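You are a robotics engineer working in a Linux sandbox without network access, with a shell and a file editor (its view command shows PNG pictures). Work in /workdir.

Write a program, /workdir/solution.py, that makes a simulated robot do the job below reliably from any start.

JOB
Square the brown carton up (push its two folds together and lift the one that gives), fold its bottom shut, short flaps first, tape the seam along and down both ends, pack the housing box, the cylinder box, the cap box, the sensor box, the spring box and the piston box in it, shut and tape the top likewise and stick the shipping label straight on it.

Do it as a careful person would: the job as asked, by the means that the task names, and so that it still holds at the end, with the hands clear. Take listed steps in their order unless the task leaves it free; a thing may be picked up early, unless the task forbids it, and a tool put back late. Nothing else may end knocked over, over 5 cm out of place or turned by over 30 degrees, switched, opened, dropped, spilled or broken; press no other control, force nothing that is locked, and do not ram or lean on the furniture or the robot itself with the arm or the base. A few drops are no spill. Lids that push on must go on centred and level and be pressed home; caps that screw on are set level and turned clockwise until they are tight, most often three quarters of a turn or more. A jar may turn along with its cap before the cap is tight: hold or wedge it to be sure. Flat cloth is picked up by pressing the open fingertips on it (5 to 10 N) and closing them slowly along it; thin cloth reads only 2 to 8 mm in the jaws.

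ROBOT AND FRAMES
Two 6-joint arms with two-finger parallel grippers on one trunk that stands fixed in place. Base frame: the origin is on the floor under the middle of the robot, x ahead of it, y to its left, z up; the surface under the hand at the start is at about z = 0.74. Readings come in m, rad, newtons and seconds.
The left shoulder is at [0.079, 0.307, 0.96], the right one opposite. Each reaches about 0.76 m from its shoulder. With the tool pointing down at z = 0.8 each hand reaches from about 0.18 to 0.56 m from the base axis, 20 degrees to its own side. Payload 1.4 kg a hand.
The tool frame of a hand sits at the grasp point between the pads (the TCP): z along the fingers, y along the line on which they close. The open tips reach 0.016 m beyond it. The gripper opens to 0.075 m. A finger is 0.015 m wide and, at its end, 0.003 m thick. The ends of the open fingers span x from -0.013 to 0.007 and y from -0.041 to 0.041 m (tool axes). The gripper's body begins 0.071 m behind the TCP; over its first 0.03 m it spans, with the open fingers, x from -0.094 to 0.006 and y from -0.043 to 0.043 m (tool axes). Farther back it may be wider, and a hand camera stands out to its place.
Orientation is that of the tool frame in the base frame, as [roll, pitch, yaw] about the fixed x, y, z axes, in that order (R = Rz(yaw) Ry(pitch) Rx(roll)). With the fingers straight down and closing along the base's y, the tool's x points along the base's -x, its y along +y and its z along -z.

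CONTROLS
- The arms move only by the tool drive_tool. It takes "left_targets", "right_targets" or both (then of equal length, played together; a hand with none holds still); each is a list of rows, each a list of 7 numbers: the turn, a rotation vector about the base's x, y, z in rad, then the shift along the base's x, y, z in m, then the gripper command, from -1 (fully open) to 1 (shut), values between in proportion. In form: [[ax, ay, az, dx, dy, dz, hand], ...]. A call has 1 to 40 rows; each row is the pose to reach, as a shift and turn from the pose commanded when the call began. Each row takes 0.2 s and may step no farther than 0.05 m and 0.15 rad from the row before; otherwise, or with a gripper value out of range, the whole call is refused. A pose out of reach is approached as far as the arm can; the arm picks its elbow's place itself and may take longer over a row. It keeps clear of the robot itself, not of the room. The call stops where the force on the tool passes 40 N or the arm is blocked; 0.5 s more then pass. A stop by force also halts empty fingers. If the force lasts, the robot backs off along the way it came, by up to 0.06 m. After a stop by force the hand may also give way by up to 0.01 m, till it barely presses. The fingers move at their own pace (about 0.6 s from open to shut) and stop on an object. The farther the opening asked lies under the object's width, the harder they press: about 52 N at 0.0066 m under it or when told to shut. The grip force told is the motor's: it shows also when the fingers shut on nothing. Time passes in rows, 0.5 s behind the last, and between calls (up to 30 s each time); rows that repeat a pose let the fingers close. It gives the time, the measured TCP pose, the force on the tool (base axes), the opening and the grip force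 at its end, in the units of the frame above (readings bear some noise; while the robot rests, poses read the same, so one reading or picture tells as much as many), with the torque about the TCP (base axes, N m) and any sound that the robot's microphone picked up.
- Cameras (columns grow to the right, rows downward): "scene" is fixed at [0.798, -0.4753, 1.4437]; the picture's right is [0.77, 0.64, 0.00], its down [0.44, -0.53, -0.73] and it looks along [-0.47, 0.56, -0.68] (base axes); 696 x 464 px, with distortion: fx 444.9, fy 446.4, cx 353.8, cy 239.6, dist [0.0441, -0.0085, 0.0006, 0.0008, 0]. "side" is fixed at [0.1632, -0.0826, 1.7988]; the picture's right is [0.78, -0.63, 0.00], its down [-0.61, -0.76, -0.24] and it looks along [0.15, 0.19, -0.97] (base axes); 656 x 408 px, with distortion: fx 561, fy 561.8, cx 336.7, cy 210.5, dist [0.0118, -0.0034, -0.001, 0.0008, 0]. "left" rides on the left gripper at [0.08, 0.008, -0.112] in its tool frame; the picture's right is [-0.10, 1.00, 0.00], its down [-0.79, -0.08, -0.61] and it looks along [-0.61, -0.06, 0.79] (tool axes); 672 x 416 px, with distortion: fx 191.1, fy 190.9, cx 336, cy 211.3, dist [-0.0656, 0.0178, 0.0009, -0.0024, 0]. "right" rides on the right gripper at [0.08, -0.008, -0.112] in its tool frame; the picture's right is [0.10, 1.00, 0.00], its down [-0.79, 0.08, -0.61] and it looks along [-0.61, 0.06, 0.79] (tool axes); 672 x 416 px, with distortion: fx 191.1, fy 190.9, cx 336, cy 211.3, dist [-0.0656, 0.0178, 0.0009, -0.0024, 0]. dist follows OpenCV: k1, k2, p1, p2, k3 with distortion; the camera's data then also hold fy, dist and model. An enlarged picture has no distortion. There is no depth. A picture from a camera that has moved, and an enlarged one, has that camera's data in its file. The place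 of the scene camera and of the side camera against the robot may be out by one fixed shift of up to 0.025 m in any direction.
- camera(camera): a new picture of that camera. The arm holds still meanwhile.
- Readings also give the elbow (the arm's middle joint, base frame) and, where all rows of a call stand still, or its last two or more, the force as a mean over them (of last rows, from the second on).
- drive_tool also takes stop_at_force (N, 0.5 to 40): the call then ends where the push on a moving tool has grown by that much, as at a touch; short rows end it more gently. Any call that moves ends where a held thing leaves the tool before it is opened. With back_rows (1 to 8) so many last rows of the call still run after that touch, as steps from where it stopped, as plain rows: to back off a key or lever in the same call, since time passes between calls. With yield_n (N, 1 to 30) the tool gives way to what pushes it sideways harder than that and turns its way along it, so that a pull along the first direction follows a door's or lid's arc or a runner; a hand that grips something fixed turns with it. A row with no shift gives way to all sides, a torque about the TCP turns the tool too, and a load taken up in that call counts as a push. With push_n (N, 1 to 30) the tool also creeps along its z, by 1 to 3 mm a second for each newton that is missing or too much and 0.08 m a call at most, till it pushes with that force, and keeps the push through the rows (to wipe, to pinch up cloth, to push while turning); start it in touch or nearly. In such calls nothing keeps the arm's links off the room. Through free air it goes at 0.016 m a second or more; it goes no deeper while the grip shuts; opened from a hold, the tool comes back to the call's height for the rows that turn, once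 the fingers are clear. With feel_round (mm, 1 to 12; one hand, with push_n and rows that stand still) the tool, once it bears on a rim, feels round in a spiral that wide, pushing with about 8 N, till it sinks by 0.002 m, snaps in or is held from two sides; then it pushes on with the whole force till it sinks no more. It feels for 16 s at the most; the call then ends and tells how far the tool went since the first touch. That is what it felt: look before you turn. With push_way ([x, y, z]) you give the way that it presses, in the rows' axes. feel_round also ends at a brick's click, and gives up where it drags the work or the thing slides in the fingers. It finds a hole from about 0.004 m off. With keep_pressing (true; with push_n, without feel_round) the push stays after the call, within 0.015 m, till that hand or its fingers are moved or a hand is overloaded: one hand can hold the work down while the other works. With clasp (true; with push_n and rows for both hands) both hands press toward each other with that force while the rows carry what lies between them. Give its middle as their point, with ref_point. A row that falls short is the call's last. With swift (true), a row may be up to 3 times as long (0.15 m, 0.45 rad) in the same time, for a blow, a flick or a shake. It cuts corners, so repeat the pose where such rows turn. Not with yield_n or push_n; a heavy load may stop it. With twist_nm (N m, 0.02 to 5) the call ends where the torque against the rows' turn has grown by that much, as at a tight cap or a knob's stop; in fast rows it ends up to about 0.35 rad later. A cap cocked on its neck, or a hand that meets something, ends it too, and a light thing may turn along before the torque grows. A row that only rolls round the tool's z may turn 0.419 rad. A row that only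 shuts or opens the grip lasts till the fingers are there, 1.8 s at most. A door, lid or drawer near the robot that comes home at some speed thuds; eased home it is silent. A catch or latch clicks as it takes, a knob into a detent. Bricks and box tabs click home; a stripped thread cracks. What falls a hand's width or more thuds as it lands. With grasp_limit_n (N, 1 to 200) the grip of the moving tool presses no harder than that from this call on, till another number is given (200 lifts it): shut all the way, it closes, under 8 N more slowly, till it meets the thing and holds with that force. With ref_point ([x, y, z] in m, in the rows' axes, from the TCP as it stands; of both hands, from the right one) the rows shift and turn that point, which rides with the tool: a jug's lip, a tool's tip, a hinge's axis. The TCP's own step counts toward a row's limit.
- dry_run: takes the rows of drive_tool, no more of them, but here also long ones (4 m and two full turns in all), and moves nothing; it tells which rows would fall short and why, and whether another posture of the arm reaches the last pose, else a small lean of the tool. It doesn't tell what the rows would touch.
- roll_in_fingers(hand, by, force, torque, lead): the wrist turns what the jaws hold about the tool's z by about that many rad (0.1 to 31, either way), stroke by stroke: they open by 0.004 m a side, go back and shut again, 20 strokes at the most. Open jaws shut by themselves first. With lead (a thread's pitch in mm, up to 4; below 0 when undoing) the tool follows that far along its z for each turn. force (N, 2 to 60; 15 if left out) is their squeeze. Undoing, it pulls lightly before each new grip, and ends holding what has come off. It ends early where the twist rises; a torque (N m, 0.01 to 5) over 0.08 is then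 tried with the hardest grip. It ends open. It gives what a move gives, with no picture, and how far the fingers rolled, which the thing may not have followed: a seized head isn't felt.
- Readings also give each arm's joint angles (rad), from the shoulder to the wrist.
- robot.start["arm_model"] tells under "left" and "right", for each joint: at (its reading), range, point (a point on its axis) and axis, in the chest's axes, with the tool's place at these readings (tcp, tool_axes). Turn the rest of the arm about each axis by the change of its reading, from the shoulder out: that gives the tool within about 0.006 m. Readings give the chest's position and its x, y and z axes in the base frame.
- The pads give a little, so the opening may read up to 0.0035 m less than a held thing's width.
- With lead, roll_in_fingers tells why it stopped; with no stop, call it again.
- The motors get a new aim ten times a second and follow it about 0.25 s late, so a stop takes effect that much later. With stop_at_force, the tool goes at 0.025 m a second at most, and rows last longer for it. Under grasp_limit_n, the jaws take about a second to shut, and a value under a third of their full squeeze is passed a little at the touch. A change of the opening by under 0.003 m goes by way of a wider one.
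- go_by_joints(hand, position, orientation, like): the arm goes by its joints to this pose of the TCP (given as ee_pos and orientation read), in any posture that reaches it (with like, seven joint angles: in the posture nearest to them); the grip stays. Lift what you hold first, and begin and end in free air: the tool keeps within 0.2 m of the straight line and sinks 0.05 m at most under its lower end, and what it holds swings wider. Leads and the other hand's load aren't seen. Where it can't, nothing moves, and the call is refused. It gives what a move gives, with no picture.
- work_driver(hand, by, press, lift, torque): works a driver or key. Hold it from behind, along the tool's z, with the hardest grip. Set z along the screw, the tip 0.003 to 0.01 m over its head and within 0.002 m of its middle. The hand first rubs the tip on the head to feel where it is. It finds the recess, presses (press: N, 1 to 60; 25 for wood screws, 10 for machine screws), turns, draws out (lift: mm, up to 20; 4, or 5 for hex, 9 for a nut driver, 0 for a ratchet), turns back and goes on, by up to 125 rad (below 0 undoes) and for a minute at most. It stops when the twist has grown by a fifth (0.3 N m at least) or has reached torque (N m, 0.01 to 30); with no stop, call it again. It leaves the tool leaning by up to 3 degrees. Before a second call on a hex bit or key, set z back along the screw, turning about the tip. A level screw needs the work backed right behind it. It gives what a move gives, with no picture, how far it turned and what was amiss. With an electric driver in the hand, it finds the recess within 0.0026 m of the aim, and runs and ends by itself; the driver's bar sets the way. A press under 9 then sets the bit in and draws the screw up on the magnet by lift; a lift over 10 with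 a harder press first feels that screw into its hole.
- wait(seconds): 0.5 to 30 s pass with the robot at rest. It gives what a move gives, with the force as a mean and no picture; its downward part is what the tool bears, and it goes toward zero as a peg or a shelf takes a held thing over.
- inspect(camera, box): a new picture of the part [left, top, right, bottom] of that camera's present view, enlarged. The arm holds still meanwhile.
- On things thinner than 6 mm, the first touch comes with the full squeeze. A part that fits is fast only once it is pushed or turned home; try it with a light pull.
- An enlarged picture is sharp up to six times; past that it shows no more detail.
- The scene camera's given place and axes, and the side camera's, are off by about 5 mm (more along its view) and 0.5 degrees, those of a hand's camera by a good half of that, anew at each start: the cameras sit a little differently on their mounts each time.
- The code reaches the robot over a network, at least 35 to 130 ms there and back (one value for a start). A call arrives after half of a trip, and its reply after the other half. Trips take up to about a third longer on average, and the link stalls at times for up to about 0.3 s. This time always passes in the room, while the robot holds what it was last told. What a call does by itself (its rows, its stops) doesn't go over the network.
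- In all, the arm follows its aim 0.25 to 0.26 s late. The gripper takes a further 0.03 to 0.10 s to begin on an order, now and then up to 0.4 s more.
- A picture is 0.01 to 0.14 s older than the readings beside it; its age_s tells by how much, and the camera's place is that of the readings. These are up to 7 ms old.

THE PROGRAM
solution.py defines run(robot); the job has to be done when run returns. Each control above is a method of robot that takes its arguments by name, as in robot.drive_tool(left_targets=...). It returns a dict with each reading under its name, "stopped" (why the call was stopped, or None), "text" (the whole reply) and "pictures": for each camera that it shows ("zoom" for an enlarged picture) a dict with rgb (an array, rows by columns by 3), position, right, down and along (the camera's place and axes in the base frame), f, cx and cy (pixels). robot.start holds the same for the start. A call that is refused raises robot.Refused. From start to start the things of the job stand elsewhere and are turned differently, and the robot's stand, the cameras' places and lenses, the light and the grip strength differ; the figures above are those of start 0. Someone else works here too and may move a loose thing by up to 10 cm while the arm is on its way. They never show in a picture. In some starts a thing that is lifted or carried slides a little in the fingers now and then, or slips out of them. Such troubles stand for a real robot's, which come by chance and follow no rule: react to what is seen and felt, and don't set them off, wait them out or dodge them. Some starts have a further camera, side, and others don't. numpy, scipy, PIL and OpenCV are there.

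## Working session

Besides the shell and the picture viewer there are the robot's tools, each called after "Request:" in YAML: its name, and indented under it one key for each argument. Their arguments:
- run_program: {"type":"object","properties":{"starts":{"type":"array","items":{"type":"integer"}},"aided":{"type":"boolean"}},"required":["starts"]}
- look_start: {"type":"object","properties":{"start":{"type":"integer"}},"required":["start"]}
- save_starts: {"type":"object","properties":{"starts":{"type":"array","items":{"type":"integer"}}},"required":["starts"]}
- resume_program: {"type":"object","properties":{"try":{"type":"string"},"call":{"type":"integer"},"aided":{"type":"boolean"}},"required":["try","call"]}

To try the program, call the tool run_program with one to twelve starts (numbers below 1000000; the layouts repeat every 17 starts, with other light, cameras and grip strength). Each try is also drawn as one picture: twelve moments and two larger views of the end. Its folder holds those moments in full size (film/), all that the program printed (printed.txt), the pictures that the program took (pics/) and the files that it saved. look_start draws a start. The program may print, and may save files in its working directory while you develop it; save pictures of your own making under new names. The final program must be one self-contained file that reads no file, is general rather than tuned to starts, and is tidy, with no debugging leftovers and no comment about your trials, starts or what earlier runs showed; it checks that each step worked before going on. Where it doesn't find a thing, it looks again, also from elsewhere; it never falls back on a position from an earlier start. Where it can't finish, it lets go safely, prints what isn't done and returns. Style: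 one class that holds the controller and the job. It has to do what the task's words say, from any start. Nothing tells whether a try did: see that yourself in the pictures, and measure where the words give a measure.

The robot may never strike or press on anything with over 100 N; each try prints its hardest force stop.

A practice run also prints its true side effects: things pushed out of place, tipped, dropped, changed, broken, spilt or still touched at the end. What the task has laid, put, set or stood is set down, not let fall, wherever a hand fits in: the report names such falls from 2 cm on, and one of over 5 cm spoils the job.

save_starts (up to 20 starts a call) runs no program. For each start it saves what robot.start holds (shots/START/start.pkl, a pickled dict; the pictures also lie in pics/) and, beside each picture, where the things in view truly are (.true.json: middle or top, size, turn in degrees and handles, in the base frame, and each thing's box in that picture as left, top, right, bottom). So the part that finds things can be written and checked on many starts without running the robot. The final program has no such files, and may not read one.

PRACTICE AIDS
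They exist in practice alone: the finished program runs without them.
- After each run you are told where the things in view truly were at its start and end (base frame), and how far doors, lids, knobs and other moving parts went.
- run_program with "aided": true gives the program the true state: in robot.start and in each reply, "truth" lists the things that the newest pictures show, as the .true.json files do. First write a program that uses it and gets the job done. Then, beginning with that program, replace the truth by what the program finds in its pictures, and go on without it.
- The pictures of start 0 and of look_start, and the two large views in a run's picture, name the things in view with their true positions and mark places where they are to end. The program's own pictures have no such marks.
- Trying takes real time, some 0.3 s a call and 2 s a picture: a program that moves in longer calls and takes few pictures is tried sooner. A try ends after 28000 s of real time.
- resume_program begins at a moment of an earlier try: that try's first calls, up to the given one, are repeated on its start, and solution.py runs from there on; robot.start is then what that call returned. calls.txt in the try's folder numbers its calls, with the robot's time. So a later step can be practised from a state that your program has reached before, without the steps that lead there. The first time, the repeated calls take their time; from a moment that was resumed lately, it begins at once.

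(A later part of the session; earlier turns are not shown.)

```bash
cd /workdir; grep -n -i "label\|feeder" src/a_geom.py src/b_arm.py src/c_vision.py src/d_aims.py src/g_survey.py; sed -n '/^def label_parts/,/^def [a-z_]*(/p' src/c_vision.py; cat dev.py; cat /tmp/w/b1.py; cat tools/pl.py; cat tools/res.sh; ls /tmp/whole*
```

```text
src/a_geom.py:1:"""Erects a flat carton, tapes its bottom, packs six boxes, tapes the top and labels it.
src/c_vision.py:131:# The label's frame: x along its length, away from the end that sticks out of the feeder.
src/c_vision.py:132:LABEL_LENGTH, LABEL_WIDTH, FEEDER_HEIGHT = 0.114, 0.076, 0.075
src/c_vision.py:133:LABEL = block(-LABEL_LENGTH / 2, LABEL_LENGTH / 2, -LABEL_WIDTH / 2, LABEL_WIDTH / 2, -0.0002, 0.0002)
src/c_vision.py:134:FEEDER = block(-0.034, 0.084, -0.06, 0.06, -FEEDER_HEIGHT, -0.001)
src/c_vision.py:137:def label_parts(middle, slope, x, y, yaw):
src/c_vision.py:138:    """A label with its middle at this point of a site's frame."""
src/c_vision.py:139:    return [Part(LABEL, vec(x, y, 0) + turn(Z, yaw) @ middle, turn(Z, yaw) @ turn(Y, slope), "paper")]
src/c_vision.py:142:def feeder_parts(x, y, yaw):
src/c_vision.py:143:    label, = label_parts((TABLE + FEEDER_HEIGHT) * Z, 0, x, y, yaw)
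src/c_vision.py:144:    return [label, label._replace(shape=FEEDER, colour="")]
src/c_vision.py:156:          "label": Thing(feeder_parts, "paper", 0.08, FEEDER_HEIGHT, 4, range(-110, 70, 10))}
def label_parts(middle, slope, x, y, yaw):
    """A label with its middle at this point of a site's frame."""
    return [Part(LABEL, vec(x, y, 0) + turn(Z, yaw) @ middle, turn(Z, yaw) @ turn(Y, slope), "paper")]


def feeder_parts(x, y, yaw):
"""dev wrapper: builds job from src/, logs calls, compares with truth, saves state for resume"""
import sys,os,glob,pickle,json,time,traceback,copy
os.environ.setdefault('OMP_NUM_THREADS','1'); os.environ.setdefault('OPENBLAS_NUM_THREADS','1')
SRC=''.join(open(_f).read() for _f in sorted(glob.glob(os.environ.get('SRCDIR','/workdir/src')+'/*.py'))); open('job.py','w').write(SRC); exec(compile(SRC,os.path.abspath('job.py'),'exec'))
def f3(v,n=3): return ('['+' '.join(f'{x:.{n}f}' for x in v)+']').replace('-0 ','0 ').replace('-0]','0]')
Load.__new__.__defaults__=(None,200)
def qn(r): return getattr(r.steps,'__qualname__','gun')
def restore(s,res):
    s.lost_at=ZERO; s.raised=0.; s.retries=0; s.unsure=set(); s.done={'survey'}; s.outcomes=(); s.fetched=None; s.__dict__.update(pickle.load(open(res,'rb'))); s.__dict__.setdefault('gun_place',s.places.get('gun'))
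    s.aims={h:a if a.load.centre is not None else a._replace(load=NO_LOAD) for h,a in s.aims.items()}
class Dev(Packer):
    def __init__(s,robot,res=None):
        s.fh=open('log.txt','w'); s.rec=open('rec.pkl','wb'); s.n=0; s.truth={}; s.seen={}; s.t0=time.time(); s.npic=0
        if res:
            restore(s,res); s.robot=robot
        else:
            super().__init__(robot); s.note('start',{},robot.start)
    def log(s,*a): print(*a,file=s.fh,flush=True)
    def keep(s,tag):
        pickle.dump({k:v for k,v in s.__dict__.items() if k not in('robot','fh','rec','t0','npic','V','chunk','after','roller','stop','maxfail','nfail')},open(f'state_{tag}.pkl','wb'))
        s.log(f'=== {tag} call {s.n} t={s.readings["time_s"]:.0f} real={time.time()-s.t0:.0f} cpu={time.process_time():.0f}')
    def note(s,control,a,r):
        pickle.dump((s.n,control,a,{**r,'pictures':{k:{**p,'rgb':cv2.imencode('.png',p['rgb'])[1]} for k,p in (r.get('pictures') or {}).items() if control in('start','camera','inspect')}}),s.rec); s.rec.flush()
        o=[]
        if control not in('camera','inspect'): s.fresh=set()
        for t in r.get('truth') or []:
            k=t['name']; s.truth[k]=t; s.fresh.add(k)
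            if 'now' in t:
                a=''.join(w[0] if w!='back' else 'k' for w in k.split()[2:]); b=t['now']
                if a not in('kw','rw') and abs(s.seen.get(a,0)-b)>1.5: o.append(f'{a}={b:.0f}'); s.seen[a]=b
            elif 'centre' in t and 'hose' not in k:
                a=k.split()[-1] if 'box' not in k else k.split()[0]; b=np.r_[np.array(t['centre'])*1e3,t['yaw'],t['tilt']]
                if k in s.seen and np.abs(s.seen[k]-b).max()>2.5: o.append(a+f3(b,0)); s.seen[k]=b
                s.seen.setdefault(k,b)
        if any(x.startswith('carton') for x in o): o=[x for x in o if not x.startswith(tuple(BOXES))]
        return ' '.join(o)
    def call(s,control,**a):
        r=super().call(control,**a); s.n+=1; s.extra=s.note(control,a,r)
        ex=[l[:160] for l in r['text'].split('\n') if l and not l.startswith(('stops so far','left_','right_','chest','time_s','left joints allow','right joints allow','taken','hardest press','head pan'))]
        if ex and control=='drive_tool': s.extra+=' !! '+' | '.join(ex)
        if control!='drive_tool' and s.extra: s.log(f'#{s.n}',s.extra)
        return r
    chunk=40
    def drive(s,steps):
        n=len(next(iter(steps.values()))); k=40 if any(f.name=='travel' for f in traceback.extract_stack()) else s.chunk if s.n<getattr(s,'chunk_till',1e9) else 40
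        for i in range(0,n,k): s.drive1({h:P[i:i+k] for h,P in steps.items()})
    after=None
    def drive1(s,steps):
        try: super().drive(steps)
        finally:
            fr=[f for f in traceback.extract_stack() if f.filename.endswith('job.py') and f.name not in('move','travel','drive','settle')] or traceback.extract_stack()[-3:-2]
            o=f'#{s.n} {fr[-1].name[:7]}'
            for h,P in steps.items():
                p,R=s.true_pose(h); a=P[-1]; F=np.array(s.readings[h+'_force']); e=(p+R@a.at-a.pos-a.rot@a.at)*1e3
                o+=f' {h[0].upper()}'+(f'e{f3(e,0)}' if abs(e).max()>3 else '')+(f'F{f3(F,0)}' if abs(F).max()>4 else '')
                if s.readings[h+'_grip_force']>3 and s.opening(h)>.0002: o+=f" op{s.opening(h)*1e3:.1f}"
            if s.after==s.roller: s.roller(' '.join(re.findall('heard: (.*)',s.extra)))
            elif not(fr[-1].name in('survey','park','approach') and not s.extra):
                s.log(o,s.extra)
                if s.after: s.after()
    def fit_carton(s,views,carton,widely):
        c,sh=super().fit_carton(views,carton,widely); o=f'   fit{len(views)}{"W"*widely} {sh:.2f} {f3(c.site*[1e3,1e3,1],0)} c{c.corner:.0f} {f3(c.upper,0)}'
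        t=s.true_carton()
        if t: o+=' err'+f3(np.r_[(c.centre()-t[0]-s.gauge)*1e3,wrap(c.site[2]-t[1],180)],0)
        if sh>.45: s.log(o)
        s.npic+=1; cv2.imwrite(f'fit{s.n}_{s.npic}.jpg',np.hstack([crop(v,c.parts(),c.centre(),.24,360) for v in views])); return c,sh
    def true_carton(s):
        W={k:s.truth['brown carton'+k] for k in('',' back wall',' left wall',' right wall') if 'brown carton'+k in s.fresh}
        for a,b in(('',' back wall'),(' left wall',' right wall')):
            if a in W and b in W: p,q=np.array(W[a]['centre']),np.array(W[b]['centre']); return (p+q)/2,(azimuth(q-p) if a else W[a]['yaw'])
    def plan(s,recipes,site,*a,**k):
        t=time.time(); p=super().plan(recipes,site,*a,**k)
        if (p.margin<.006 or k.get('roaming')) and 'spy' not in qn(recipes[0]) and not any(f.name=='handy_place' for f in traceback.extract_stack()): s.log(f'   plan {" ".join(qn(r)[:7] for r in recipes)} m{p.margin*1e3:.0f}',f3(p.site*[1e3,1e3,1],0) if k.get('roaming') else '',f'{time.time()-t:.0f}s')
        return p
    def stages(s,*names):
        for n in names:
            try: getattr(s,n.split('-')[0])(*n.split('-')[1:]) if isinstance(n,str) else n()
            except Exception as e:
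                s.log('FAIL',n,repr(e) if isinstance(e,RuntimeError) else repr(e)+' '.join(f'{f.name}:{f.lineno}' for f in traceback.extract_tb(e.__traceback__))); s.keep('fail'); s.carton and s.watch(s.carton.centre(),.25); return False
            if n=='survey': s.compare()
            s.keep(n if isinstance(n,str) else n.__name__)
        return True
    gauge=np.zeros(3); nstage=0; stop=None
    def attempt(s,action):
        n='-'.join([action.func.__name__,*(a for a in action.args if isinstance(a,str))]) if isinstance(action,partial) else action.__name__
        if n==s.stop: raise SystemExit
        def act():
            try: action()
            except Exception as e:
                s.log('FAIL',n,repr(e)[:200],' '.join(f'{f.name}:{f.lineno}' for f in traceback.extract_tb(e.__traceback__)[1:5 if isinstance(e,RuntimeError) else 20])); s.nfail=getattr(s,'nfail',0)+1; s.keep(f'fail{s.n}')
                if s.nfail>s.maxfail: s.carton and s.watch(s.carton.centre(),.25); raise SystemExit
                raise
        ok=super().attempt(act)
        if ok and n=='survey': s.compare()
        if ok: s.keep(n+(str(s.n) if n=='recover' or os.path.exists(f'state_{n}.pkl') else ''))
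        return ok
    maxfail=3
    def work(s):
        if type(s).__name__=='Dev': sys.stdout=open(os.devnull,'w')
        try: super().work(); s.log('END',[w for w,_ in s.undone()][:1])
        except SystemExit: s.log('STOPPED')
        if s.carton and type(s).__name__=='Dev': cv2.imwrite('end.png',np.hstack([crop(v,None,s.carton.centre(),.17,320) for v in s.watch(s.carton.centre(),.2)]))
    def tape_profile(s,views):
        p=super().tape_profile(views); s.log('   tape',f3(p[[0,1,2,3,8,13,18,23,24,25,26]]*100,0),f'min{np.nanmin(p)*100:.0f}'); cv2.imwrite(f'tape{s.n}.png',unroll(s,views)); return p
    def true_grasp(s,hand,parts,grasp):
        g=super().true_grasp(hand,parts,grasp); s.log('   grasp None') if not g else s.log('   grasp',f3((g[0]-grasp[0])*1e3,0),f3(np.degrees(to_rotvec(g[1]@grasp[1].T)),0)); return g
    def fingertip(s,h):
        p=super().fingertip(h)
        if traceback.extract_stack()[-2].name=='square_up': s.log(f'   touch {h} {(p[2]-TABLE)*1e3:.1f}')
        return p
    def gun_grasp(s): g=super().gun_grasp(); s.grasp=g or GUN_GRASP; return g
    def roller(s,x=''):
        a=s.aims['right']; p,R=s.true_pose('right'); g=getattr(s,'grasp',GUN_GRASP); G=R@g[1].T; C=turn(Z,-s.carton.site[2]); top=s.carton.centre()+FACE*Z
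        o=f"#{s.n} {x} tilt{np.degrees(np.arctan2(-G[2,0],(C@G)[0,0])):.0f} ax{f3(np.degrees(C@G[:,2])[::2],0)} aim{f3(C@(a.pos+a.rot@a.at-top)*1e3,0)} is{f3(C@(p+R@a.at-top)*1e3,0)}"
        if 'red tape gun' in s.fresh: o+=' true-est'+f3(C@(s.truth['red tape gun']['centre']+s.gauge-p+G@g[0])*1e3,0)
        s.log(o)
    def compare(s):
        t=s.truth.get('brown carton back wall')
        if t: s.gauge=np.r_[(s.places['carton']+.075*heading(s.places['carton'][2])-t['centre'])[:2],0]
        o=''
        for n,p in s.places.items():
            t=s.truth.get({'carton':'brown carton','gun':'red tape gun','label':'shipping label','board':'order board'}.get(n,n+' box'))
            if t:
                c=np.array(t['centre'])+(.075*heading(t['yaw']) if n=='carton' else 0)
                o+=f' {n[:3]}'+f3(np.r_[(p[:2]-c[:2])*1e3,wrap(p[2]-t['yaw']-(90 if n=='label' else 0),360 if n in('gun','label') else 180)],0)
        s.log('err',o)
def paint(v,parts,dim=True):
    im=np.ascontiguousarray((v['rgb']*((.7+.3*v['free'][...,None]) if dim else 1))[...,::-1].astype(np.uint8))
    if parts:
        o=outline(v,parts)
        for p,i in zip(o.pixel,o.inner): cv2.circle(im,tuple(np.round(p).astype(int).tolist()),1,(255,0,255) if i else (0,0,255),-1)
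    return im
def records(run):
    f=open(run+'/rec.pkl','rb')
    while True:
        try: n,c,a,r=pickle.load(f)
        except EOFError: return
        for p in r['pictures'].values(): p['rgb']=cv2.imdecode(p['rgb'],1)
        yield n,c,a,r
class Replay:
    Refused=ValueError
    def __init__(s,run): s.it=records(run); s.start=next(s.it)[3]
    def __getattr__(s,k):
        def f(**a):
            n,c,_,r=next(s.it); assert c==k,(n,c,k); return r
        return f
def crop(v,parts,p,r,size=260):
    c=project(v,p)[0]; k=size/2/(r*v['focal'][0]/max(.05,(p-v['pose'][0])@v['pose'][1][:,2]))
    im=cv2.warpAffine(np.ascontiguousarray((v['rgb']*(.8+.2*v['free'][...,None]))[...,::-1]),np.array([[k,0,size/2-k*c[0]],[0,k,size/2-k*c[1]]]),(size,size),flags=cv2.INTER_CUBIC).clip(0,255).astype(np.uint8)
    if parts:
        o=outline(v,parts)
        for q,i in zip((o.pixel-c)*k+size/2,o.inner): cv2.circle(im,tuple(np.round(q).astype(int).tolist()),1,(255,255,0) if i else (255,0,255),-1)
    return im
def roll(d,x,z,tilt,along=0,up=0,y=-.003,**how):
    a=holding(GUN_LOAD,d.grasp,vec(x,y,d.carton.centre()[2]+FACE+z),turn(Y,tilt)@turn(X,90),ROLLER,vec(along,0,up))
    d.move(*at_site(d.carton.site,[Step(right=a,**{'pace':.006,**how})]))
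def shot(d,p,r,cams=('scene','side'),size=300):
    p=d.carton.centre()+turn(Z,d.carton.site[2])@vec(*p)
    vs=[v for v in d.watch(p,r) if v['camera'] in cams]+[d.look(h) for h in HANDS if h in cams]
    d.V=getattr(d,'V',[])+[np.vstack([(255*(crop(v,None,p,r,size)/255)**.75).astype(np.uint8) for v in vs])]; cv2.imwrite('/workdir/v/a.png',np.hstack(d.V))
def unroll(d,views,c=None):
    """the seam's band, unrolled: left wall, top, right wall; best view of each"""
    c=c or d.carton; o=[]; R=turn(Z,c.site[2]); top=c.centre()+FACE*Z
    vv=np.arange(.06,-.06,-.001)[:,None,None]*Y
    for n,P in((-X,-END*X+np.arange(-.09,0,.001)[:,None]*Z),(Z,np.arange(-END,END,.001)[:,None]*X),(X,END*X-np.arange(0,.09,.001)[:,None]*Z)):
        Q=top+(P+vv)@R.T; m=Q.mean((0,1))
        v=max(views,key=lambda v:sample(v['free'],project(v,Q)).mean()**3*min(v['focal'][0],900)*((v['pose'][0]-m)@R@n)/np.linalg.norm(v['pose'][0]-m)**2)
        im=sample(v['rgb'],project(v,Q)); im=(im*150/np.median(im[...,0])).clip(0,255); im[:4,::10]=255; o+=[im,0*im[:,:2]]
    return np.hstack(o)[...,::-1].astype(np.uint8)
def tips(d):
    def f(x=''):
        C=turn(Z,-d.carton.site[2]); o=f'#{d.n}'; O=vec(*d.carton.site[:2],TABLE)
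        for h in HANDS:
            a=d.aims[h]; p,R=d.true_pose(h); o+=f' {h[0].upper()}{f3(C@(p+R@a.at-O)*1e3,0)}z{(a.pos+a.rot@a.at-O)[2]*1e3:.0f} F{f3((C@d.readings[h+"_force"])[::2],0)}'
        t=d.truth['brown carton']; w=[d.truth['brown carton '+k+' wall']['now'] for k in('left','right') if 'brown carton '+k+' wall' in d.fresh]
        d.log(o,f"c{f3(C@(t['centre']+d.gauge-O)*1e3,0)} y{wrap(t['yaw']-d.carton.site[2]):.0f} t{t['tilt']:.0f} w{f3(w[:1],1)}")
    d.roller=d.after=f
def walls(d):
    def f(x=''):
        T=d.truth; o=f'#{d.n}'
        c={k:np.array(T['brown carton'+k]['centre'])+d.gauge for k in('',' back wall',' left wall',' right wall')}
        up=unit(c[' back wall']-c['']); u=unit(c[' right wall']-c[' left wall']); ax=unit(cross(up,u)); n=cross(ax,up)
        for h in HANDS:
            a=d.aims[h]; p,R=d.true_pose(h); q=p+R@a.at-c[f' {h} wall']
            o+=f' {h[0].upper()}{f3(np.array([q@n,q@ax,q@up])*1e3,0)} F{f3(turn(Z,-d.carton.site[2])@d.readings[h+"_force"],0)}'
        d.log(o,f"z{(c[''][2]+c[' back wall'][2])/2*1e3:.0f} t{np.degrees(np.arcsin(-ax[2])):.0f} c{np.degrees(np.arccos(up@u)):.0f}",sum('brown carton'+k in d.fresh for k in c))
    d.roller=d.after=f
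def _span(s):
    v=Packer.span(s); C=turn(Z,-s.carton.site[2]); O=vec(*s.carton.site[:2],TABLE)
    s.log(f'   span{v*1e3:.0f}',*[f3(C@(p+R@CORNER-O)*1e3,1) for p,R in map(s.true_pose,HANDS)]); return v
Dev.span=_span
def true_roller(T):
    """roller centre relative to the true top centre of the carton, and the gun's true tilt"""
    g=T['red tape gun']; c=np.array(g['centre']); h=np.array(g['handles'][0])-c
    f,b=(np.array(T['brown carton'+k]['centre']) for k in('',' back wall')); psi=wrap(T['brown carton']['yaw']+50,180)-50; C=turn(Z,-psi); h=C@h
    tilt=np.degrees(np.arctan2(h[2],-h[0]))+HANDLE_OFF
    return C@(c-(f+b)/2)-FACE*Z+turn(Y,tilt)@turn(X,90)@ROLLER,tilt
HANDLE_OFF=10.5
import sys; sys.path.insert(0,'/workdir/tools')
from pl import *
d=load('112_start234','recover199'); d.log=lambda *a:0; d.retries=0
print(d.carton, d.carton.centre())
c=d.carton.centre()[2]; s=d.carton.site
print(P(d,[clasping(c*Z)],s)[1]); detail(d,clasping(c*Z),s,0.)
print(P(d,[ROLL_DOWN],s)[1]); detail(d,ROLL_DOWN,s,0.)
for h in (.02,.04): print(h,P(d,[clasping((c+h)*Z)],s)[1])
im=draw(d); poly(im,d.carton.parts(),(0,255,255)); cv2.imwrite('/workdir/v/a.png',cv2.resize(im,None,fx=2,fy=2))
import sys; sys.path.insert(0,'/workdir/tools')
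from maps import *
from multiprocessing import Pool
def get(s):
    d=load(RUNS[s]); d.carton=flat_carton(*d.places['carton']); return d
def spy(r,o):
    def f(*a): o[:]=a; return r.steps(*a)
    return Recipe(f,r.choices)
def P(d,rs,site,**k):
    os_=[[] for r in rs]; t=time.time(); m,s,pl,co=d.plan([spy(r,o) for r,o in zip(rs,os_)],site,**k); parts=planes(d.obstacles(k.get('without',('carton',)))); w=[]
    for i,st in enumerate(pl):
        lab=[f'{i}.{j}{h[0]}{x}' for j,q in enumerate(st) for h in aims_of(q) for x in 'jc']; w+=zip(d.margins(at_site(s,st),parts),lab)
    if k.get('roaming'): w+=zip(d.footing(rim_balls(k['roaming']),parts,s),('things','room','edge'))
    return s,f"{m*1e3:.0f} c{np.linalg.norm(co):.1f} {min(w)[1]} ({s[0]:.2f},{s[1]:.2f},{s[2]:.0f}) "+'|'.join(' '.join(f'{x*(1e3 if c[2]<1 and c[0]>-1 else 1):.0f}' for x,c in zip(o,r.choices)) for o,r in zip(os_,rs))+f' {time.time()-t:.0f}s'
def allof(f):
    S=[int(a) for a in sys.argv[1:]] or [s for s in sorted(RUNS) if s!=2]
    for s,o in zip(S,Pool(2).imap(f,S)): print(s,o,flush=True)
def detail(d,r,site,lim=.006,without=('carton',)):
    st=at_site(site,d.plan([r],site,without).steps[0]); sol=planes(d.obstacles(without)); B={}
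    for i,s in enumerate(st):
        B.update({h:d.body(h,a) for h,a in aims_of(s).items()})
        for h,a in aims_of(s).items():
            b=B[h]; o=B.get(OTHER[h]); real=np.vstack([b.hand,b.links]); n=len(b.told_hand)-2
            if min(b.room*.1,d.clearance(b,o,sol))>lim: continue
            G={'j':b.room*.1,'sol':gap(real,sol),'room':(on_floor(d.room,real)-1.55*real[:,3]).min()}
            for nm,S in(('beam',STAND),('pole',planes([POLE]))):
                for k,X_ in dict(f=b.hand[:n-7],w=b.hand[n-7:n-4],c=b.hand[n-4:n],load=b.hand[n:-2],m=b.hand[-2:],tf=b.told_hand[:-9],tw=b.told_hand[-9:-6],tc=b.told_hand[-6:-2],l=b.links[-3:]).items():
                    if len(X_): G[nm+'-'+k]=gap(X_,S)-(.028 if k in('tf','tw','tc','l','m') else .012)
            if o: G.update(real=apart(real,np.vstack([o.hand,o.links]))-.01,told=apart(*(np.vstack([q.told_hand,q.hand[-2:]]) for q in(b,o)))-.013,ll=apart(b.links,o.links)-.05,lt=apart(b.links,o.told_hand)-.05,tl=apart(b.told_hand,o.links)-.05)
            print(i,h[0],' '.join(f'{k}:{v*1e3:.0f}' for k,v in G.items() if v<lim))
# res.sh RUN STATE STOP [maxfail] [chunk]
(cat /tmp/res.py; echo "STATE='$1/state_$2.pkl'; STOP='$3'; MAXF=${4:-0}; CHUNK=${5:-40}") > /workdir/solution.py; grep "=== $2 " /workdir/runs/$1/log.txt
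/tmp/whole.py
/tmp/whole2.py
4-- Carton L=.22 (front/back wall) W=.15 (left/right) H=.084/.091, flaps .075. Flat: front+right below, left+back on top. truth 'brown carton' = front wall, yaw=u dir; folds at u=-.11 (left) and +.26 (right); bottom flaps on side u rotated -90deg (toward robot).
5:- card: label goes on top, on one long flap beside the tape, long side along seam.
6:- gun 0.307x0.125x0.058 lies on its side, handle toward +y. label .076x.114 on feeder .12x.118x.075 (z .815), overhangs toward robot.
7-- lib.py = dev lib (Dev, Kin, project/rays); tools/vz.py (load, ortho, replies). A row that falls short ends the call for BOTH hands (stopped=None; text says 'out of reach ... row N').
8-- Arm (YAM): J1 (0.06,+-.3), J2 +.02 z.96, upper .264, fore (.245,.06), J4->J5 .074, J5->TCP .166 along z and +.044 along tool x. J4 +-88deg, J5 +-88, J6 +-118.
9-- Finger: triangular plate, +x edge flat (x=.007), -x edge slopes 45deg from tip (x=-.008,z=.016) to (x=-.094,z=-.045); thickness .003 at tip -> .03 at z=-.06. Camera cube (~.025) on stalk at x=.08,z=-.12.
--
11-- Layouts: table edge x=.14...29, table square to the robot except layout 2 (-40deg). Card foot ~.45 behind the edge. Flat carton centre x .33-.48, y -.2..+.11, yaw -26..-128. Board 3-5cm from the left fold, gun handle can be 1-3cm from right fold. Start 16 is benign (dev start).
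12:- Joint stiffness K~[80,80,80,10,10,10] Nm/rad (wrist 0.3 N/mm sideways, ~1 N/mm along z); friction ~.8 Nm big joints, .08 wrist. Label overhang is stiff obstacle (hand body hit it).
13-- Flat carton hinges at inner faces (board 3.5mm): A(-.11,.7435) B(.11,.7435) C(.26,.7487) D(.04,.7487), rest 2deg. Pushing top corners with 30N does NOT open it (dead centre).
14-- Dev(robot,(run,call)) restores cmd for resume_program. tools/last.sh cols scale width prints last log + montage.
15-- SQUARING WORKS (run 8 call 15 -> run 9 call 30, start 10): shut fingers, tool y along carton, both leaning 32deg away; left tip on table (6N down), right tip ~5-6mm above table (at hinge line), 12N push by feed-forward (Dev.loaded), right follows arc r=.15. Lean 20/tip on table did not open.
--
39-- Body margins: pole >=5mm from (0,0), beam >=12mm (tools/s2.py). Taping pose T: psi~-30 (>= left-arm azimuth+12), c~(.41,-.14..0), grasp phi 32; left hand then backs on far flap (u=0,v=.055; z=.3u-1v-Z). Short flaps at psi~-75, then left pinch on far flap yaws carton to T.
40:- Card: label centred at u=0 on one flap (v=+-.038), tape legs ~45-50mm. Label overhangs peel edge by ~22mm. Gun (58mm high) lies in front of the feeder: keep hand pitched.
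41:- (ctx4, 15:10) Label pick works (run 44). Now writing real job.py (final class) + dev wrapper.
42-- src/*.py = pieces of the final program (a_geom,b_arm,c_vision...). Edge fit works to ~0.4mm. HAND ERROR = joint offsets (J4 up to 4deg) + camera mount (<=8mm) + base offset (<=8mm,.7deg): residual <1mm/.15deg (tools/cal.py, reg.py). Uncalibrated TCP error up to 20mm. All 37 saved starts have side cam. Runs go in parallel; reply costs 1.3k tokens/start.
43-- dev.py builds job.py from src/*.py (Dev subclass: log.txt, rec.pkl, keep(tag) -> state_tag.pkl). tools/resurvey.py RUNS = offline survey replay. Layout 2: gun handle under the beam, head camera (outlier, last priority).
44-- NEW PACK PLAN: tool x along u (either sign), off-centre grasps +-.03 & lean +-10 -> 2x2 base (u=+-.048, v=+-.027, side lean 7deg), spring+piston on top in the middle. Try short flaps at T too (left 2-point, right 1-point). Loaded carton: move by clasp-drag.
--
--
77-- run 93 (resume 101@378; replay took 22 min!): new shutting_top works. snap on near wall seen (chunk 12).
78:- run 94 (35 min; src in /tmp/src_094): 103,107,108 OK; 111 label out of reach, 115 taping blocked, 116 gun lost, 117 piston not seen, 126 tape gap+gun lost
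79-- (ctx14, 03:20) gun grasp from HAND view only is good to 1.2mm (fixed cams 5-7mm off at that height); tape tolerance ~ +-17mm (tools/gunlat.py)
80:- run 97 (src /tmp/src_097): 119,143,127,130,131 OK; 123 squaring never opened; 128 label (no side); 132 top
81-- run 100 (src /tmp/src_100; 140,145,148,149,133,134,135,122): 7 reach the end; 133 force stops in tuck_top
82-- run 101 (src /tmp/src_101; 136,137,121,124,125,129,150,157): 6 OK; 136 (fine log) top fails; 121 (L2) fails at once
83-- TOP tape snap is at mid-wall (47mm) even with short bottom legs: harmless, keep LEG .055
--
91-- 217: gun yaw wrong in survey -> search pivots on HUB. run 112 = aided logged 217,234,223-225,209-213,215
92:- run 112: 7/10 (+L2 fails safely); 234, 211 bottom tape; 210 label
```

```bash
cd /workdir; cat tools/ed.py; cat /tmp/whole2.py; cat /tmp/res.py; sed -n 100,160p src/c_vision.py; cat src/g_survey.py; cat src/d_aims.py
```

```text
def sub(f,a,b):
    f='/workdir/'+(f if f.endswith('.py') else [x for x in __import__('glob').glob('src/*.py',root_dir='/workdir') if f in x][0]); s=open(f).read(); assert s.count(a)==1,(f,a,s.count(a)); open(f,'w').write(s.replace(a,b))
def cut(f,a,b,new=''):
    """replace from a up to (not including) b; b=None: to the end"""
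    f='/workdir/'+(f if f.endswith('.py') else [x for x in __import__('glob').glob('src/*.py',root_dir='/workdir') if f in x][0]); s=open(f).read(); assert s.count(a)==1,(f,a,s.count(a)); i=s.index(a); j=s.index(b,i+1) if b else len(s); open(f,'w').write(s[:i]+new+s[j:]); return s[i:j]
import sys; sys.path.insert(0,'/workdir')
import dev
from dev import *
def run(robot):
    d=Dev(robot); d.stop=STOP; d.maxfail=7
    m=int(re.search(r'start(\d+)',os.getcwd()+' '+os.path.realpath('.')).group(1))
    if m in NOSIDE: d.cameras.pop('side',0); d.errors.pop('side',0); d.log('no side')
    if m in FINE:
        dev.LEG=FINE[m]
        def move(s,*steps):
            if 'bottom' in s.done: dev.LEG=.055
            fine=traceback.extract_stack()[-2].name=='tape' and len(steps)>3 and 'bottom' in s.done
            if fine: s.chunk=1 if len(steps)==5 else 2; s.after=s.roller
            try: Packer.move(s,*steps)
            finally:
                if fine: s.chunk=40; s.after=None
        Dev.move=move
    if m in SPLAY:
        def splay(s):
            s.retries=5*('bottom' in s.done or m==SPLAY[0]); Packer.splay(s)
        Dev.splay=splay
    d.work()
import sys; sys.path.insert(0,'/workdir')
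from dev import *
def run(robot):
    d=Dev(robot,'/workdir/runs/'+STATE); d.stop=STOP; d.maxfail=MAXF; d.chunk=CHUNK; d.work()
def box_parts(name, x, y, yaw):
    return [Part(BOX_SHAPES[name], vec(x, y, BOARD_TOP), turn(Z, yaw), BLOCKS[name][0])]


def board_parts(x, y, yaw):
    return [Part(BOARD, vec(x, y, TABLE), turn(Z, yaw), "card")]


# The gun's frame: x from the handle to the roller, -y toward the work, z up while it lies on its side.
HUB, ROLLER, ROLLER_RADIUS = vec(0.035, 0.0095, 0), vec(0.142, -0.049, 0), 0.011
GUN = [(block(-0.15, -0.025, -0.0275, -0.0075, -0.015, 0.015), "red"),
       (disc(*HUB[:2], 0.053, -0.024, 0.024), "card"), (disc(*HUB[:2], 0.037, -0.0245, 0.0245), "red"),
       (block(0.115, 0.15, -0.06, -0.024, -0.026, 0.027), ""),
       (prism([(-0.037, -0.032), (0.145, -0.057), (0.15, -0.047), (0.07, 0.023), (-0.037, 0.023)], -0.029, -0.026), "")]

# The ways in which the gun may rest, each a quarter turn on from the one before: its roll and its pitch.
GUN_STANCES = {"gun": (0, 0), "gun on roller": (90, 6), "gun on hub": (180, 0), "gun on roll": (270, 22)}


def resting_gun(stance, tipped=0):
    """The gun's position and turn in the frame of its place, when it is tipped so far from a stance."""
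    roll, pitch = GUN_STANCES[stance]
    rot = turn(X, tipped) @ turn(Y, -pitch) @ turn(X, roll)
    return (TABLE - min((shape.starts @ rot[2]).min() for shape, _ in GUN)) * Z, rot


def gun_parts(stance, x, y, yaw):
    pos, rot = resting_gun(stance)
    return [Part(shape, pos + vec(x, y, 0), turn(Z, yaw) @ rot, colour) for shape, colour in GUN]


# The label's frame: x along its length, away from the end that sticks out of the feeder.
LABEL_LENGTH, LABEL_WIDTH, FEEDER_HEIGHT = 0.114, 0.076, 0.075
LABEL = block(-LABEL_LENGTH / 2, LABEL_LENGTH / 2, -LABEL_WIDTH / 2, LABEL_WIDTH / 2, -0.0002, 0.0002)
FEEDER = block(-0.034, 0.084, -0.06, 0.06, -FEEDER_HEIGHT, -0.001)


def label_parts(middle, slope, x, y, yaw):
    """A label with its middle at this point of a site's frame."""
    return [Part(LABEL, vec(x, y, 0) + turn(Z, yaw) @ middle, turn(Z, yaw) @ turn(Y, slope), "paper")]


def feeder_parts(x, y, yaw):
    label, = label_parts((TABLE + FEEDER_HEIGHT) * Z, 0, x, y, yaw)
    return [label, label._replace(shape=FEEDER, colour="")]


# A thing's model by x, y and yaw; the colour, width and height of the patch that it shows; how many
# such patches are worth a closer look; the yaws to try; and where the patch lies in the frame of the thing's place.
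Thing = namedtuple("Thing", "model colour width height patches yaws hub", defaults=[ZERO])
THINGS = {"carton": Thing(flat_parts, "card", 0.24, 0.01, 1, range(-180, 0, 6)),
          "board": Thing(board_parts, "card", 0.22, 0.008, 3, range(-180, 0, 6)),
          **{name: Thing(partial(box_parts, name), colour, 0.05, 0.01 + size[2] / 2, 4, range(-180, 0, 12))
             for name, (colour, size) in sorted(BLOCKS.items(), key=lambda item: item[1][0] == "white")},
          **{name: Thing(partial(gun_parts, name), "red", 0.16 if roll else 0.09, 0.053, 2, range(-180, 180, 4),
                         ZERO if roll else HUB) for name, (roll, _) in GUN_STANCES.items()},
          "label": Thing(feeder_parts, "paper", 0.08, FEEDER_HEIGHT, 4, range(-110, 70, 10))}
SOUGHT = [name for name in THINGS if " on " not in name]


# ---------------------------------------------------------------- seeing
    # ------------------------------------------------------------ survey

    def survey(self):
        """Finds the things, and from many views of them the errors of the arms and cameras."""
        for camera, picture in self.cameras.items():
            self.develop(camera, picture)
        self.carton, self.places = None, {}
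        views = self.look_round(OVER_MIDDLE + OVER_SIDE)
        for hand in HANDS:
            self.find_mount(hand, [view for view in views if view["camera"] == hand])
        for middle in patches(mosaic(views, "card", 0.01), 0.24, self.haunt("carton"), 1):
            found = (self.find("carton", [view], np.linalg.norm(FLOOR - middle, axis=2) < 0.3, 0.72)[0]
                     for view in best_views(views, vec(*middle, TABLE), 0.22, 8))
            self.places.update(islice((("carton", place) for place in found if place is not None), 1))
        if not self.places:
            raise RuntimeError("the flat carton was not found")
        self.calibrate(views)
        for swing in (None, -0.7, -1.2, 0.3):
            if swing and len(self.places) < len(SOUGHT):
                self.map_table(views)
                views += self.look_round([(swing, 0.1, 1.6, 1.3, 1.57, 0)])
            for name in SOUGHT:
                if name not in self.places and (place := self.find(name, views, self.haunt(name))[0]) is not None:
                    self.places[name] = place
        if len(self.places) < len(SOUGHT):
            raise RuntimeError("not found: " + ", ".join(name for name in SOUGHT if name not in self.places))
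        self.calibrate(views)
        for view in views:
            if view["camera"] == "side" and view["share"] < 0.5:
                self.cameras.pop("side", None)
        self.map_table(views)
        self.gun_place = self.handy_place(self.places["gun"])
        self.done.add("survey")

    def look_round(self, postures):
        """Views from the fixed cameras, and from the idle hands in those of the postures that have room."""
        views, idle = [], [hand for hand in HANDS if not self.busy(hand)]
        self.park(*idle[:-1])
        for hand in reversed(idle):
            for posture in postures:
                aim = self.aim_at(hand, posture)._replace(opening=WIDE)
                own, other = self.body(hand, aim), self.body(OTHER[hand], self.aims[OTHER[hand]])
                if self.clearance(own, other, STAND) > -0.01 and gap(own.hand, planes(self.obstacles())) > 0.015:
                    self.travel(hand, aim)
                    views.append(self.look(hand))
            self.park(hand)
        return views + [self.look(camera) for camera in self.cameras if camera not in HANDS]

    def find_mount(self, hand, views):
        """Sets the place of a hand's camera by the last 60 pixels of each open finger, dark in all its views."""
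        view, errors = views[0], self.errors[hand]
        grey = np.median([each["rgb"].mean(2) for each in views], 0)
        pos, rot = self.true_pose(hand, view["read"])
        tips = pos + np.array([FINGERTIP, FINGERTIP * (1, -1, 1)]) @ rot.T
        seen = []
        for pixel in project(view, tips):
            patch = cv2.resize(cv2.getRectSubPix(grey, (41, 41), pixel.tolist()), None, fx=8, fy=8)
            blobs = cv2.connectedComponents(np.uint8(patch < np.percentile(patch, (2, 60)).mean()))[1]
            topmost = np.argwhere(blobs == blobs.flat[patch.argmin()])[:60 * 8 ** 2]
            seen.append(pixel + (topmost.mean(0)[::-1] + 0.5) / 8 - 20.5)

        def residuals(shift):
            pose = self.camera_pose(view, np.r_[errors[:6], shift, errors[9:]])
            return np.r_[(project(view, tips, pose) - seen).ravel() / 0.3, shift / 0.004]

        errors[6:9] = least_squares(residuals, np.zeros(3), np.full(3, 1e-4))

    def calibrate(self, views):
        """Takes in one view after another, refining the cameras' errors and the things' places together."""
        doubts = {**{name: ARM_DOUBT if name in HANDS else CAMERA_DOUBT for name in self.errors},
                  **{name: PLACE_DOUBT for name in self.places}, "view": VIEW_DOUBT}
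        ends = np.cumsum([len(doubt) for doubt in doubts.values()])
        slots = {name: slice(end - len(doubts[name]), end) for name, end in zip(doubts, ends)}
        state = np.concatenate([*self.errors.values(), *self.places.values(), np.zeros(6)])
        prior = np.diag(np.concatenate(list(doubts.values())) ** 2)
        covariance = prior.copy()
        reaches = (0.015, 0.008, 0.004) if len(self.places) > 1 else (0.05, 0.04, 0.025, 0.012, 0.006)

        def model(x):
            return [part for name in self.places for part in THINGS[name].model(*x[slots[name]])]

        def pose_of(x):
            pos, rot = self.camera_pose(view, x[slots[view["camera"]]])
            return pos + x[-6:-3], from_rotvec(x[-3:]) @ rot

        for view in views:
            state[-6:], covariance[-6:], covariance[:, -6:] = 0, prior[-6:], prior[:, -6:]
            if view["camera"] not in HANDS:
                view["pose"], parts = view["given"], model(state)
                seen = search([view], lambda *by: [part._replace(pos=part.pos + by) for part in parts], ZERO[:2],
                              0.054, [0])[0]
                state[slots[view["camera"]]] = np.r_[-seen[1:], ZERO]
            x, narrowed, view["share"] = fit([view], model, state, covariance, reaches, pose_of=pose_of)
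            view["maps"].clear()
            if view["share"] > 0.5:
                state, covariance = x, (narrowed + narrowed.T) / 2
        self.places = {name: state[slots[name]] for name in self.places}
        self.carton = flat_carton(*self.places["carton"])
        self.errors = {name: state[slots[name]] for name in self.errors}
        for view in views:
            view["pose"] = self.camera_pose(view, self.errors[view["camera"]])

    def haunt(self, name, anywhere=False):
        """The region of FLOOR in which to seek a thing; boxes are on the board, unless they may be `anywhere`."""
        left, right = (np.linalg.norm(FLOOR - SHOULDER[hand][:2], axis=2) for hand in HANDS)
        region = left < 0.62 if name in BOXES and anywhere else np.minimum(left, right) < 0.7
        if "board" in self.places and not anywhere:
            region &= footprint(board_parts(*self.places["board"])) == (name in BOXES)
        return region & ~footprint(self.obstacles([name, "board"])[1:])

    def map_table(self, views):
        """Maps how far each spot is from the rim of the table, and from walls and tall things."""
        def square(size):
            return np.ones((size, size), np.uint8)

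        bare = cv2.medianBlur((mosaic(views, "table", 0) > 0.5).astype(np.uint8), 5)
        top = cv2.morphologyEx(bare | footprint(self.obstacles()[1:], 0.01), cv2.MORPH_CLOSE, square(13))
        top = cv2.morphologyEx(top, cv2.MORPH_OPEN, square(5))
        ray = FLOOR / (np.linalg.norm(FLOOR, axis=2, keepdims=True) + 1e-9)
        nearer = sum(on_floor(top, FLOOR * share) for share in np.linspace(0, 1, 40)) > 0
        farther = sum(on_floor(top, FLOOR + ray * step) for step in np.linspace(0, 0.8, 40)) > 0
        round_robot = (FLOOR[..., 0] < 0.3) & (np.abs(FLOOR[..., 1]) < np.where(top.any(0), 0.47, 0.43))
        round_gun = footprint(self.obstacles(set(THINGS) - {"gun"})[1:], 0.04)
        room = top | farther & ~nearer | round_robot | round_gun
        room = cv2.dilate(cv2.morphologyEx(room, cv2.MORPH_CLOSE, square(5)), square(3))
        self.table, self.room = depth_within(top), depth_within(room)

# ---------------------------------------------------------------- what the hands aim for

# What a hand carries: its name, balls, weight and centre of gravity in the tool frame, and the squeeze it may get.
FULL_SQUEEZE, BOX_SQUEEZE = 200, 28
Load = namedtuple("Load", "name balls weight centre squeeze", defaults=(FULL_SQUEEZE,))
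NO_LOAD = Load("", np.zeros((0, 4)), 0, ZERO)

# A true pose of the tool, its opening, the force that it exerts at a point of its own frame, and a torque.
Aim = namedtuple("Aim", "pos rot opening force at torque load", defaults=(0, ZERO, TIP, ZERO, NO_LOAD))

# Aims that the hands reach together, at `pace` metres a row, and keep for `hold` rows. `grips` is the width of what
# they must then have between their fingers, and `short` how far above the aims they may stay at most.
# An `exact` step is corrected by the readings.
Step = namedtuple("Step", "left right pace hold grips short exact", defaults=(None, None, 0.03, 0, None, None, False))

# A function that gives steps in the frame of a site, and its arguments' least, best and greatest values.
Recipe = namedtuple("Recipe", "steps choices")
Plan = namedtuple("Plan", "margin site steps costs")

# An arm as balls: the hand with its load and the links where they truly are, the hand and the links where they are
# told to go, and the room that the joints have left, in radians.
Body = namedtuple("Body", "hand links told_hand told_links room")


def hull(points):
    return cv2.approxPolyDP(cv2.convexHull(np.float32(points)[:, :2].copy()), 0.002, True)[:, 0]


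def rim_balls(carton):
    """Balls round the foot of the carton's outline, in the frame of its site."""
    corners = np.vstack([part.shape.starts @ part.rot.T + part.pos for part in carton._replace(site=ZERO).parts()])
    points = np.vstack(np.linspace(hull(corners), np.roll(hull(corners), 1, 0), 12))
    return np.array([(*point, TABLE + z, 0.005) for point in points for z in (0.003, 0.033)])


def shadow(balls, height):
    """An upright solid round those of the balls that reach below this height."""
    rings = [ball[:3] + ball[3] * heading(angle) for ball in balls if ball[2] - ball[3] < height
             for angle in range(0, 360, 45)]
    return Part(prism(hull(rings), 0, height), ZERO, np.eye(3), "")


def touching(point, rot, opening=0, force=ZERO, at=TIP, torque=ZERO, load=NO_LOAD):
    """The aim that brings the tool's point `at` to the given point."""
    return Aim(point - rot @ at, rot, opening, force, at, torque, load)


def shifted(aim, by, **changes):
    """The aim moved aside, exerting no force."""
    return aim._replace(**{"pos": aim.pos + by, "force": ZERO, "torque": ZERO, **changes})


def blend(start, end, share):
    pos, force, at, torque = (getattr(start, name) * (1 - share) + getattr(end, name) * share
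                              for name in ("pos", "force", "at", "torque"))
    rot = from_rotvec(share * to_rotvec(end.rot @ start.rot.T)) @ start.rot
    return Aim(pos, rot, end.opening, force, at, torque, end.load)


def loaded(hand, aim, joints):
    """The joint angles to ask for in place of these, so that the soft joints bear the aim's load and force."""
    joints = np.clip(joints, *JOINT_RANGE.T)
    if not (aim.force.any() or aim.load.weight):
        return joints
    arm, weight = chain(hand, joints), aim.load.weight * Z
    moments = (aim.torque + cross(arm.rot @ aim.at, aim.force) + cross(arm.rot @ aim.load.centre, weight)
               + cross((arm.tcp - arm.points).T, aim.force + weight).T)
    return joints + (arm.axes * moments).sum(1) / JOINT_STIFFNESS


def aims_of(step):
    return {hand: aim for hand, aim in zip(HANDS, step) if aim}


def at_site(site, steps, height=0.0):
    """Steps given in the frame of a site on the table (x, y, yaw), in the base frame."""
    origin, rot = vec(*site[:2], height), turn(Z, site[2])
    return [step._replace(**{hand: aim._replace(pos=origin + rot @ aim.pos, rot=rot @ aim.rot,
                                                force=rot @ aim.force, torque=rot @ aim.torque)
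                             for hand, aim in aims_of(step).items()}) for step in steps]


def seen_from(site, other):
    """One site in the frame of another."""
    return vec(*(turn(Z, -site[2])[:2, :2] @ np.subtract(other, site)[:2]), wrap(other[2] - site[2]))


def alike(site, other):
    return np.abs(seen_from(site, other) / (0.012, 0.012, 8)).max() < 1


def planes(parts):
    """The parts' faces in the base frame: normals, offsets, and where each part's sides and its two ends begin."""
    normals = [part.shape.normals @ part.rot.T for part in parts]
    return (np.vstack(normals), np.concatenate([part.shape.offsets + n @ part.pos for part, n in zip(parts, normals)]),
            np.cumsum([0] + [count for n in normals for count in (len(n) - 2, 2)])[:-1])


def gap(balls, solids):
    """A lower bound of the distance between balls and the solids with these planes."""
    normals, offsets, starts = solids
    beyond = np.maximum.reduceat(balls[:, :3] @ normals.T - offsets, starts, axis=1)
    most, least = np.maximum(beyond[:, ::2], beyond[:, 1::2]), np.minimum(beyond[:, ::2], beyond[:, 1::2])
    return (np.where(least > 0, np.hypot(most, least), most) - balls[:, 3:]).min()


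BEAM = Part(block(-0.13, 0.13, -0.46, 0.46, 0.86, 0.9), np.zeros(3), np.eye(3), "")
POLE = Part(disc(0, 0, 0.01, 0, 2), np.zeros(3), np.eye(3), "")
STAND = planes([BEAM, POLE, BEAM._replace(shape=block(-0.13, 0.146, -0.46, 0.46, 0.6, 0.85))])
TABLE_TOP = Part(block(-1, 2, -2, 2, 0, TABLE - 0.02), np.zeros(3), np.eye(3), "")
EASE = 0.012
PARKED = vec(-0.25, -0.1, 1.9, 1.34, 1.57, -0.25)
OVER_MIDDLE = [(0.9, 0.45, 1.3, 1.3, 1.57, 0.9), (1.0, 0.5, 1.4, 1.3, 2.2, 0.3), (0.8, 0.5, 1.3, 1.2, 1.7, -1.5),
               (-0.2, -0.4, 2.7, 0.0, 0.8, -0.7), (0.5, 0.2, 2.3, -0.2, 0.9, 1.0), (-0.1, 0.4, 2.0, 1.2, 1.1, 0.8)]
OVER_SIDE = [(-0.2, 0.0, 1.75, 1.35, 1.57, 0.1), (-0.2, -0.1, 1.9, 1.3, 1.7, 1.7), (0.2, -0.2, 2.5, 0.5, 2.3, -1.0)]

# How far the readings may be out. An arm: its joints' zeros, its camera's mount and its own mount.
ARM_DOUBT = np.repeat([0.015, 0.05, 0.0012, 0.005, 0.006, 0.007], 3)
CAMERA_DOUBT = np.repeat([0.02, 0.01], 3)
VIEW_DOUBT = np.repeat([0.0008, 0.003], 3)
PLACE_DOUBT = vec(0.03, 0.03, 10)
```

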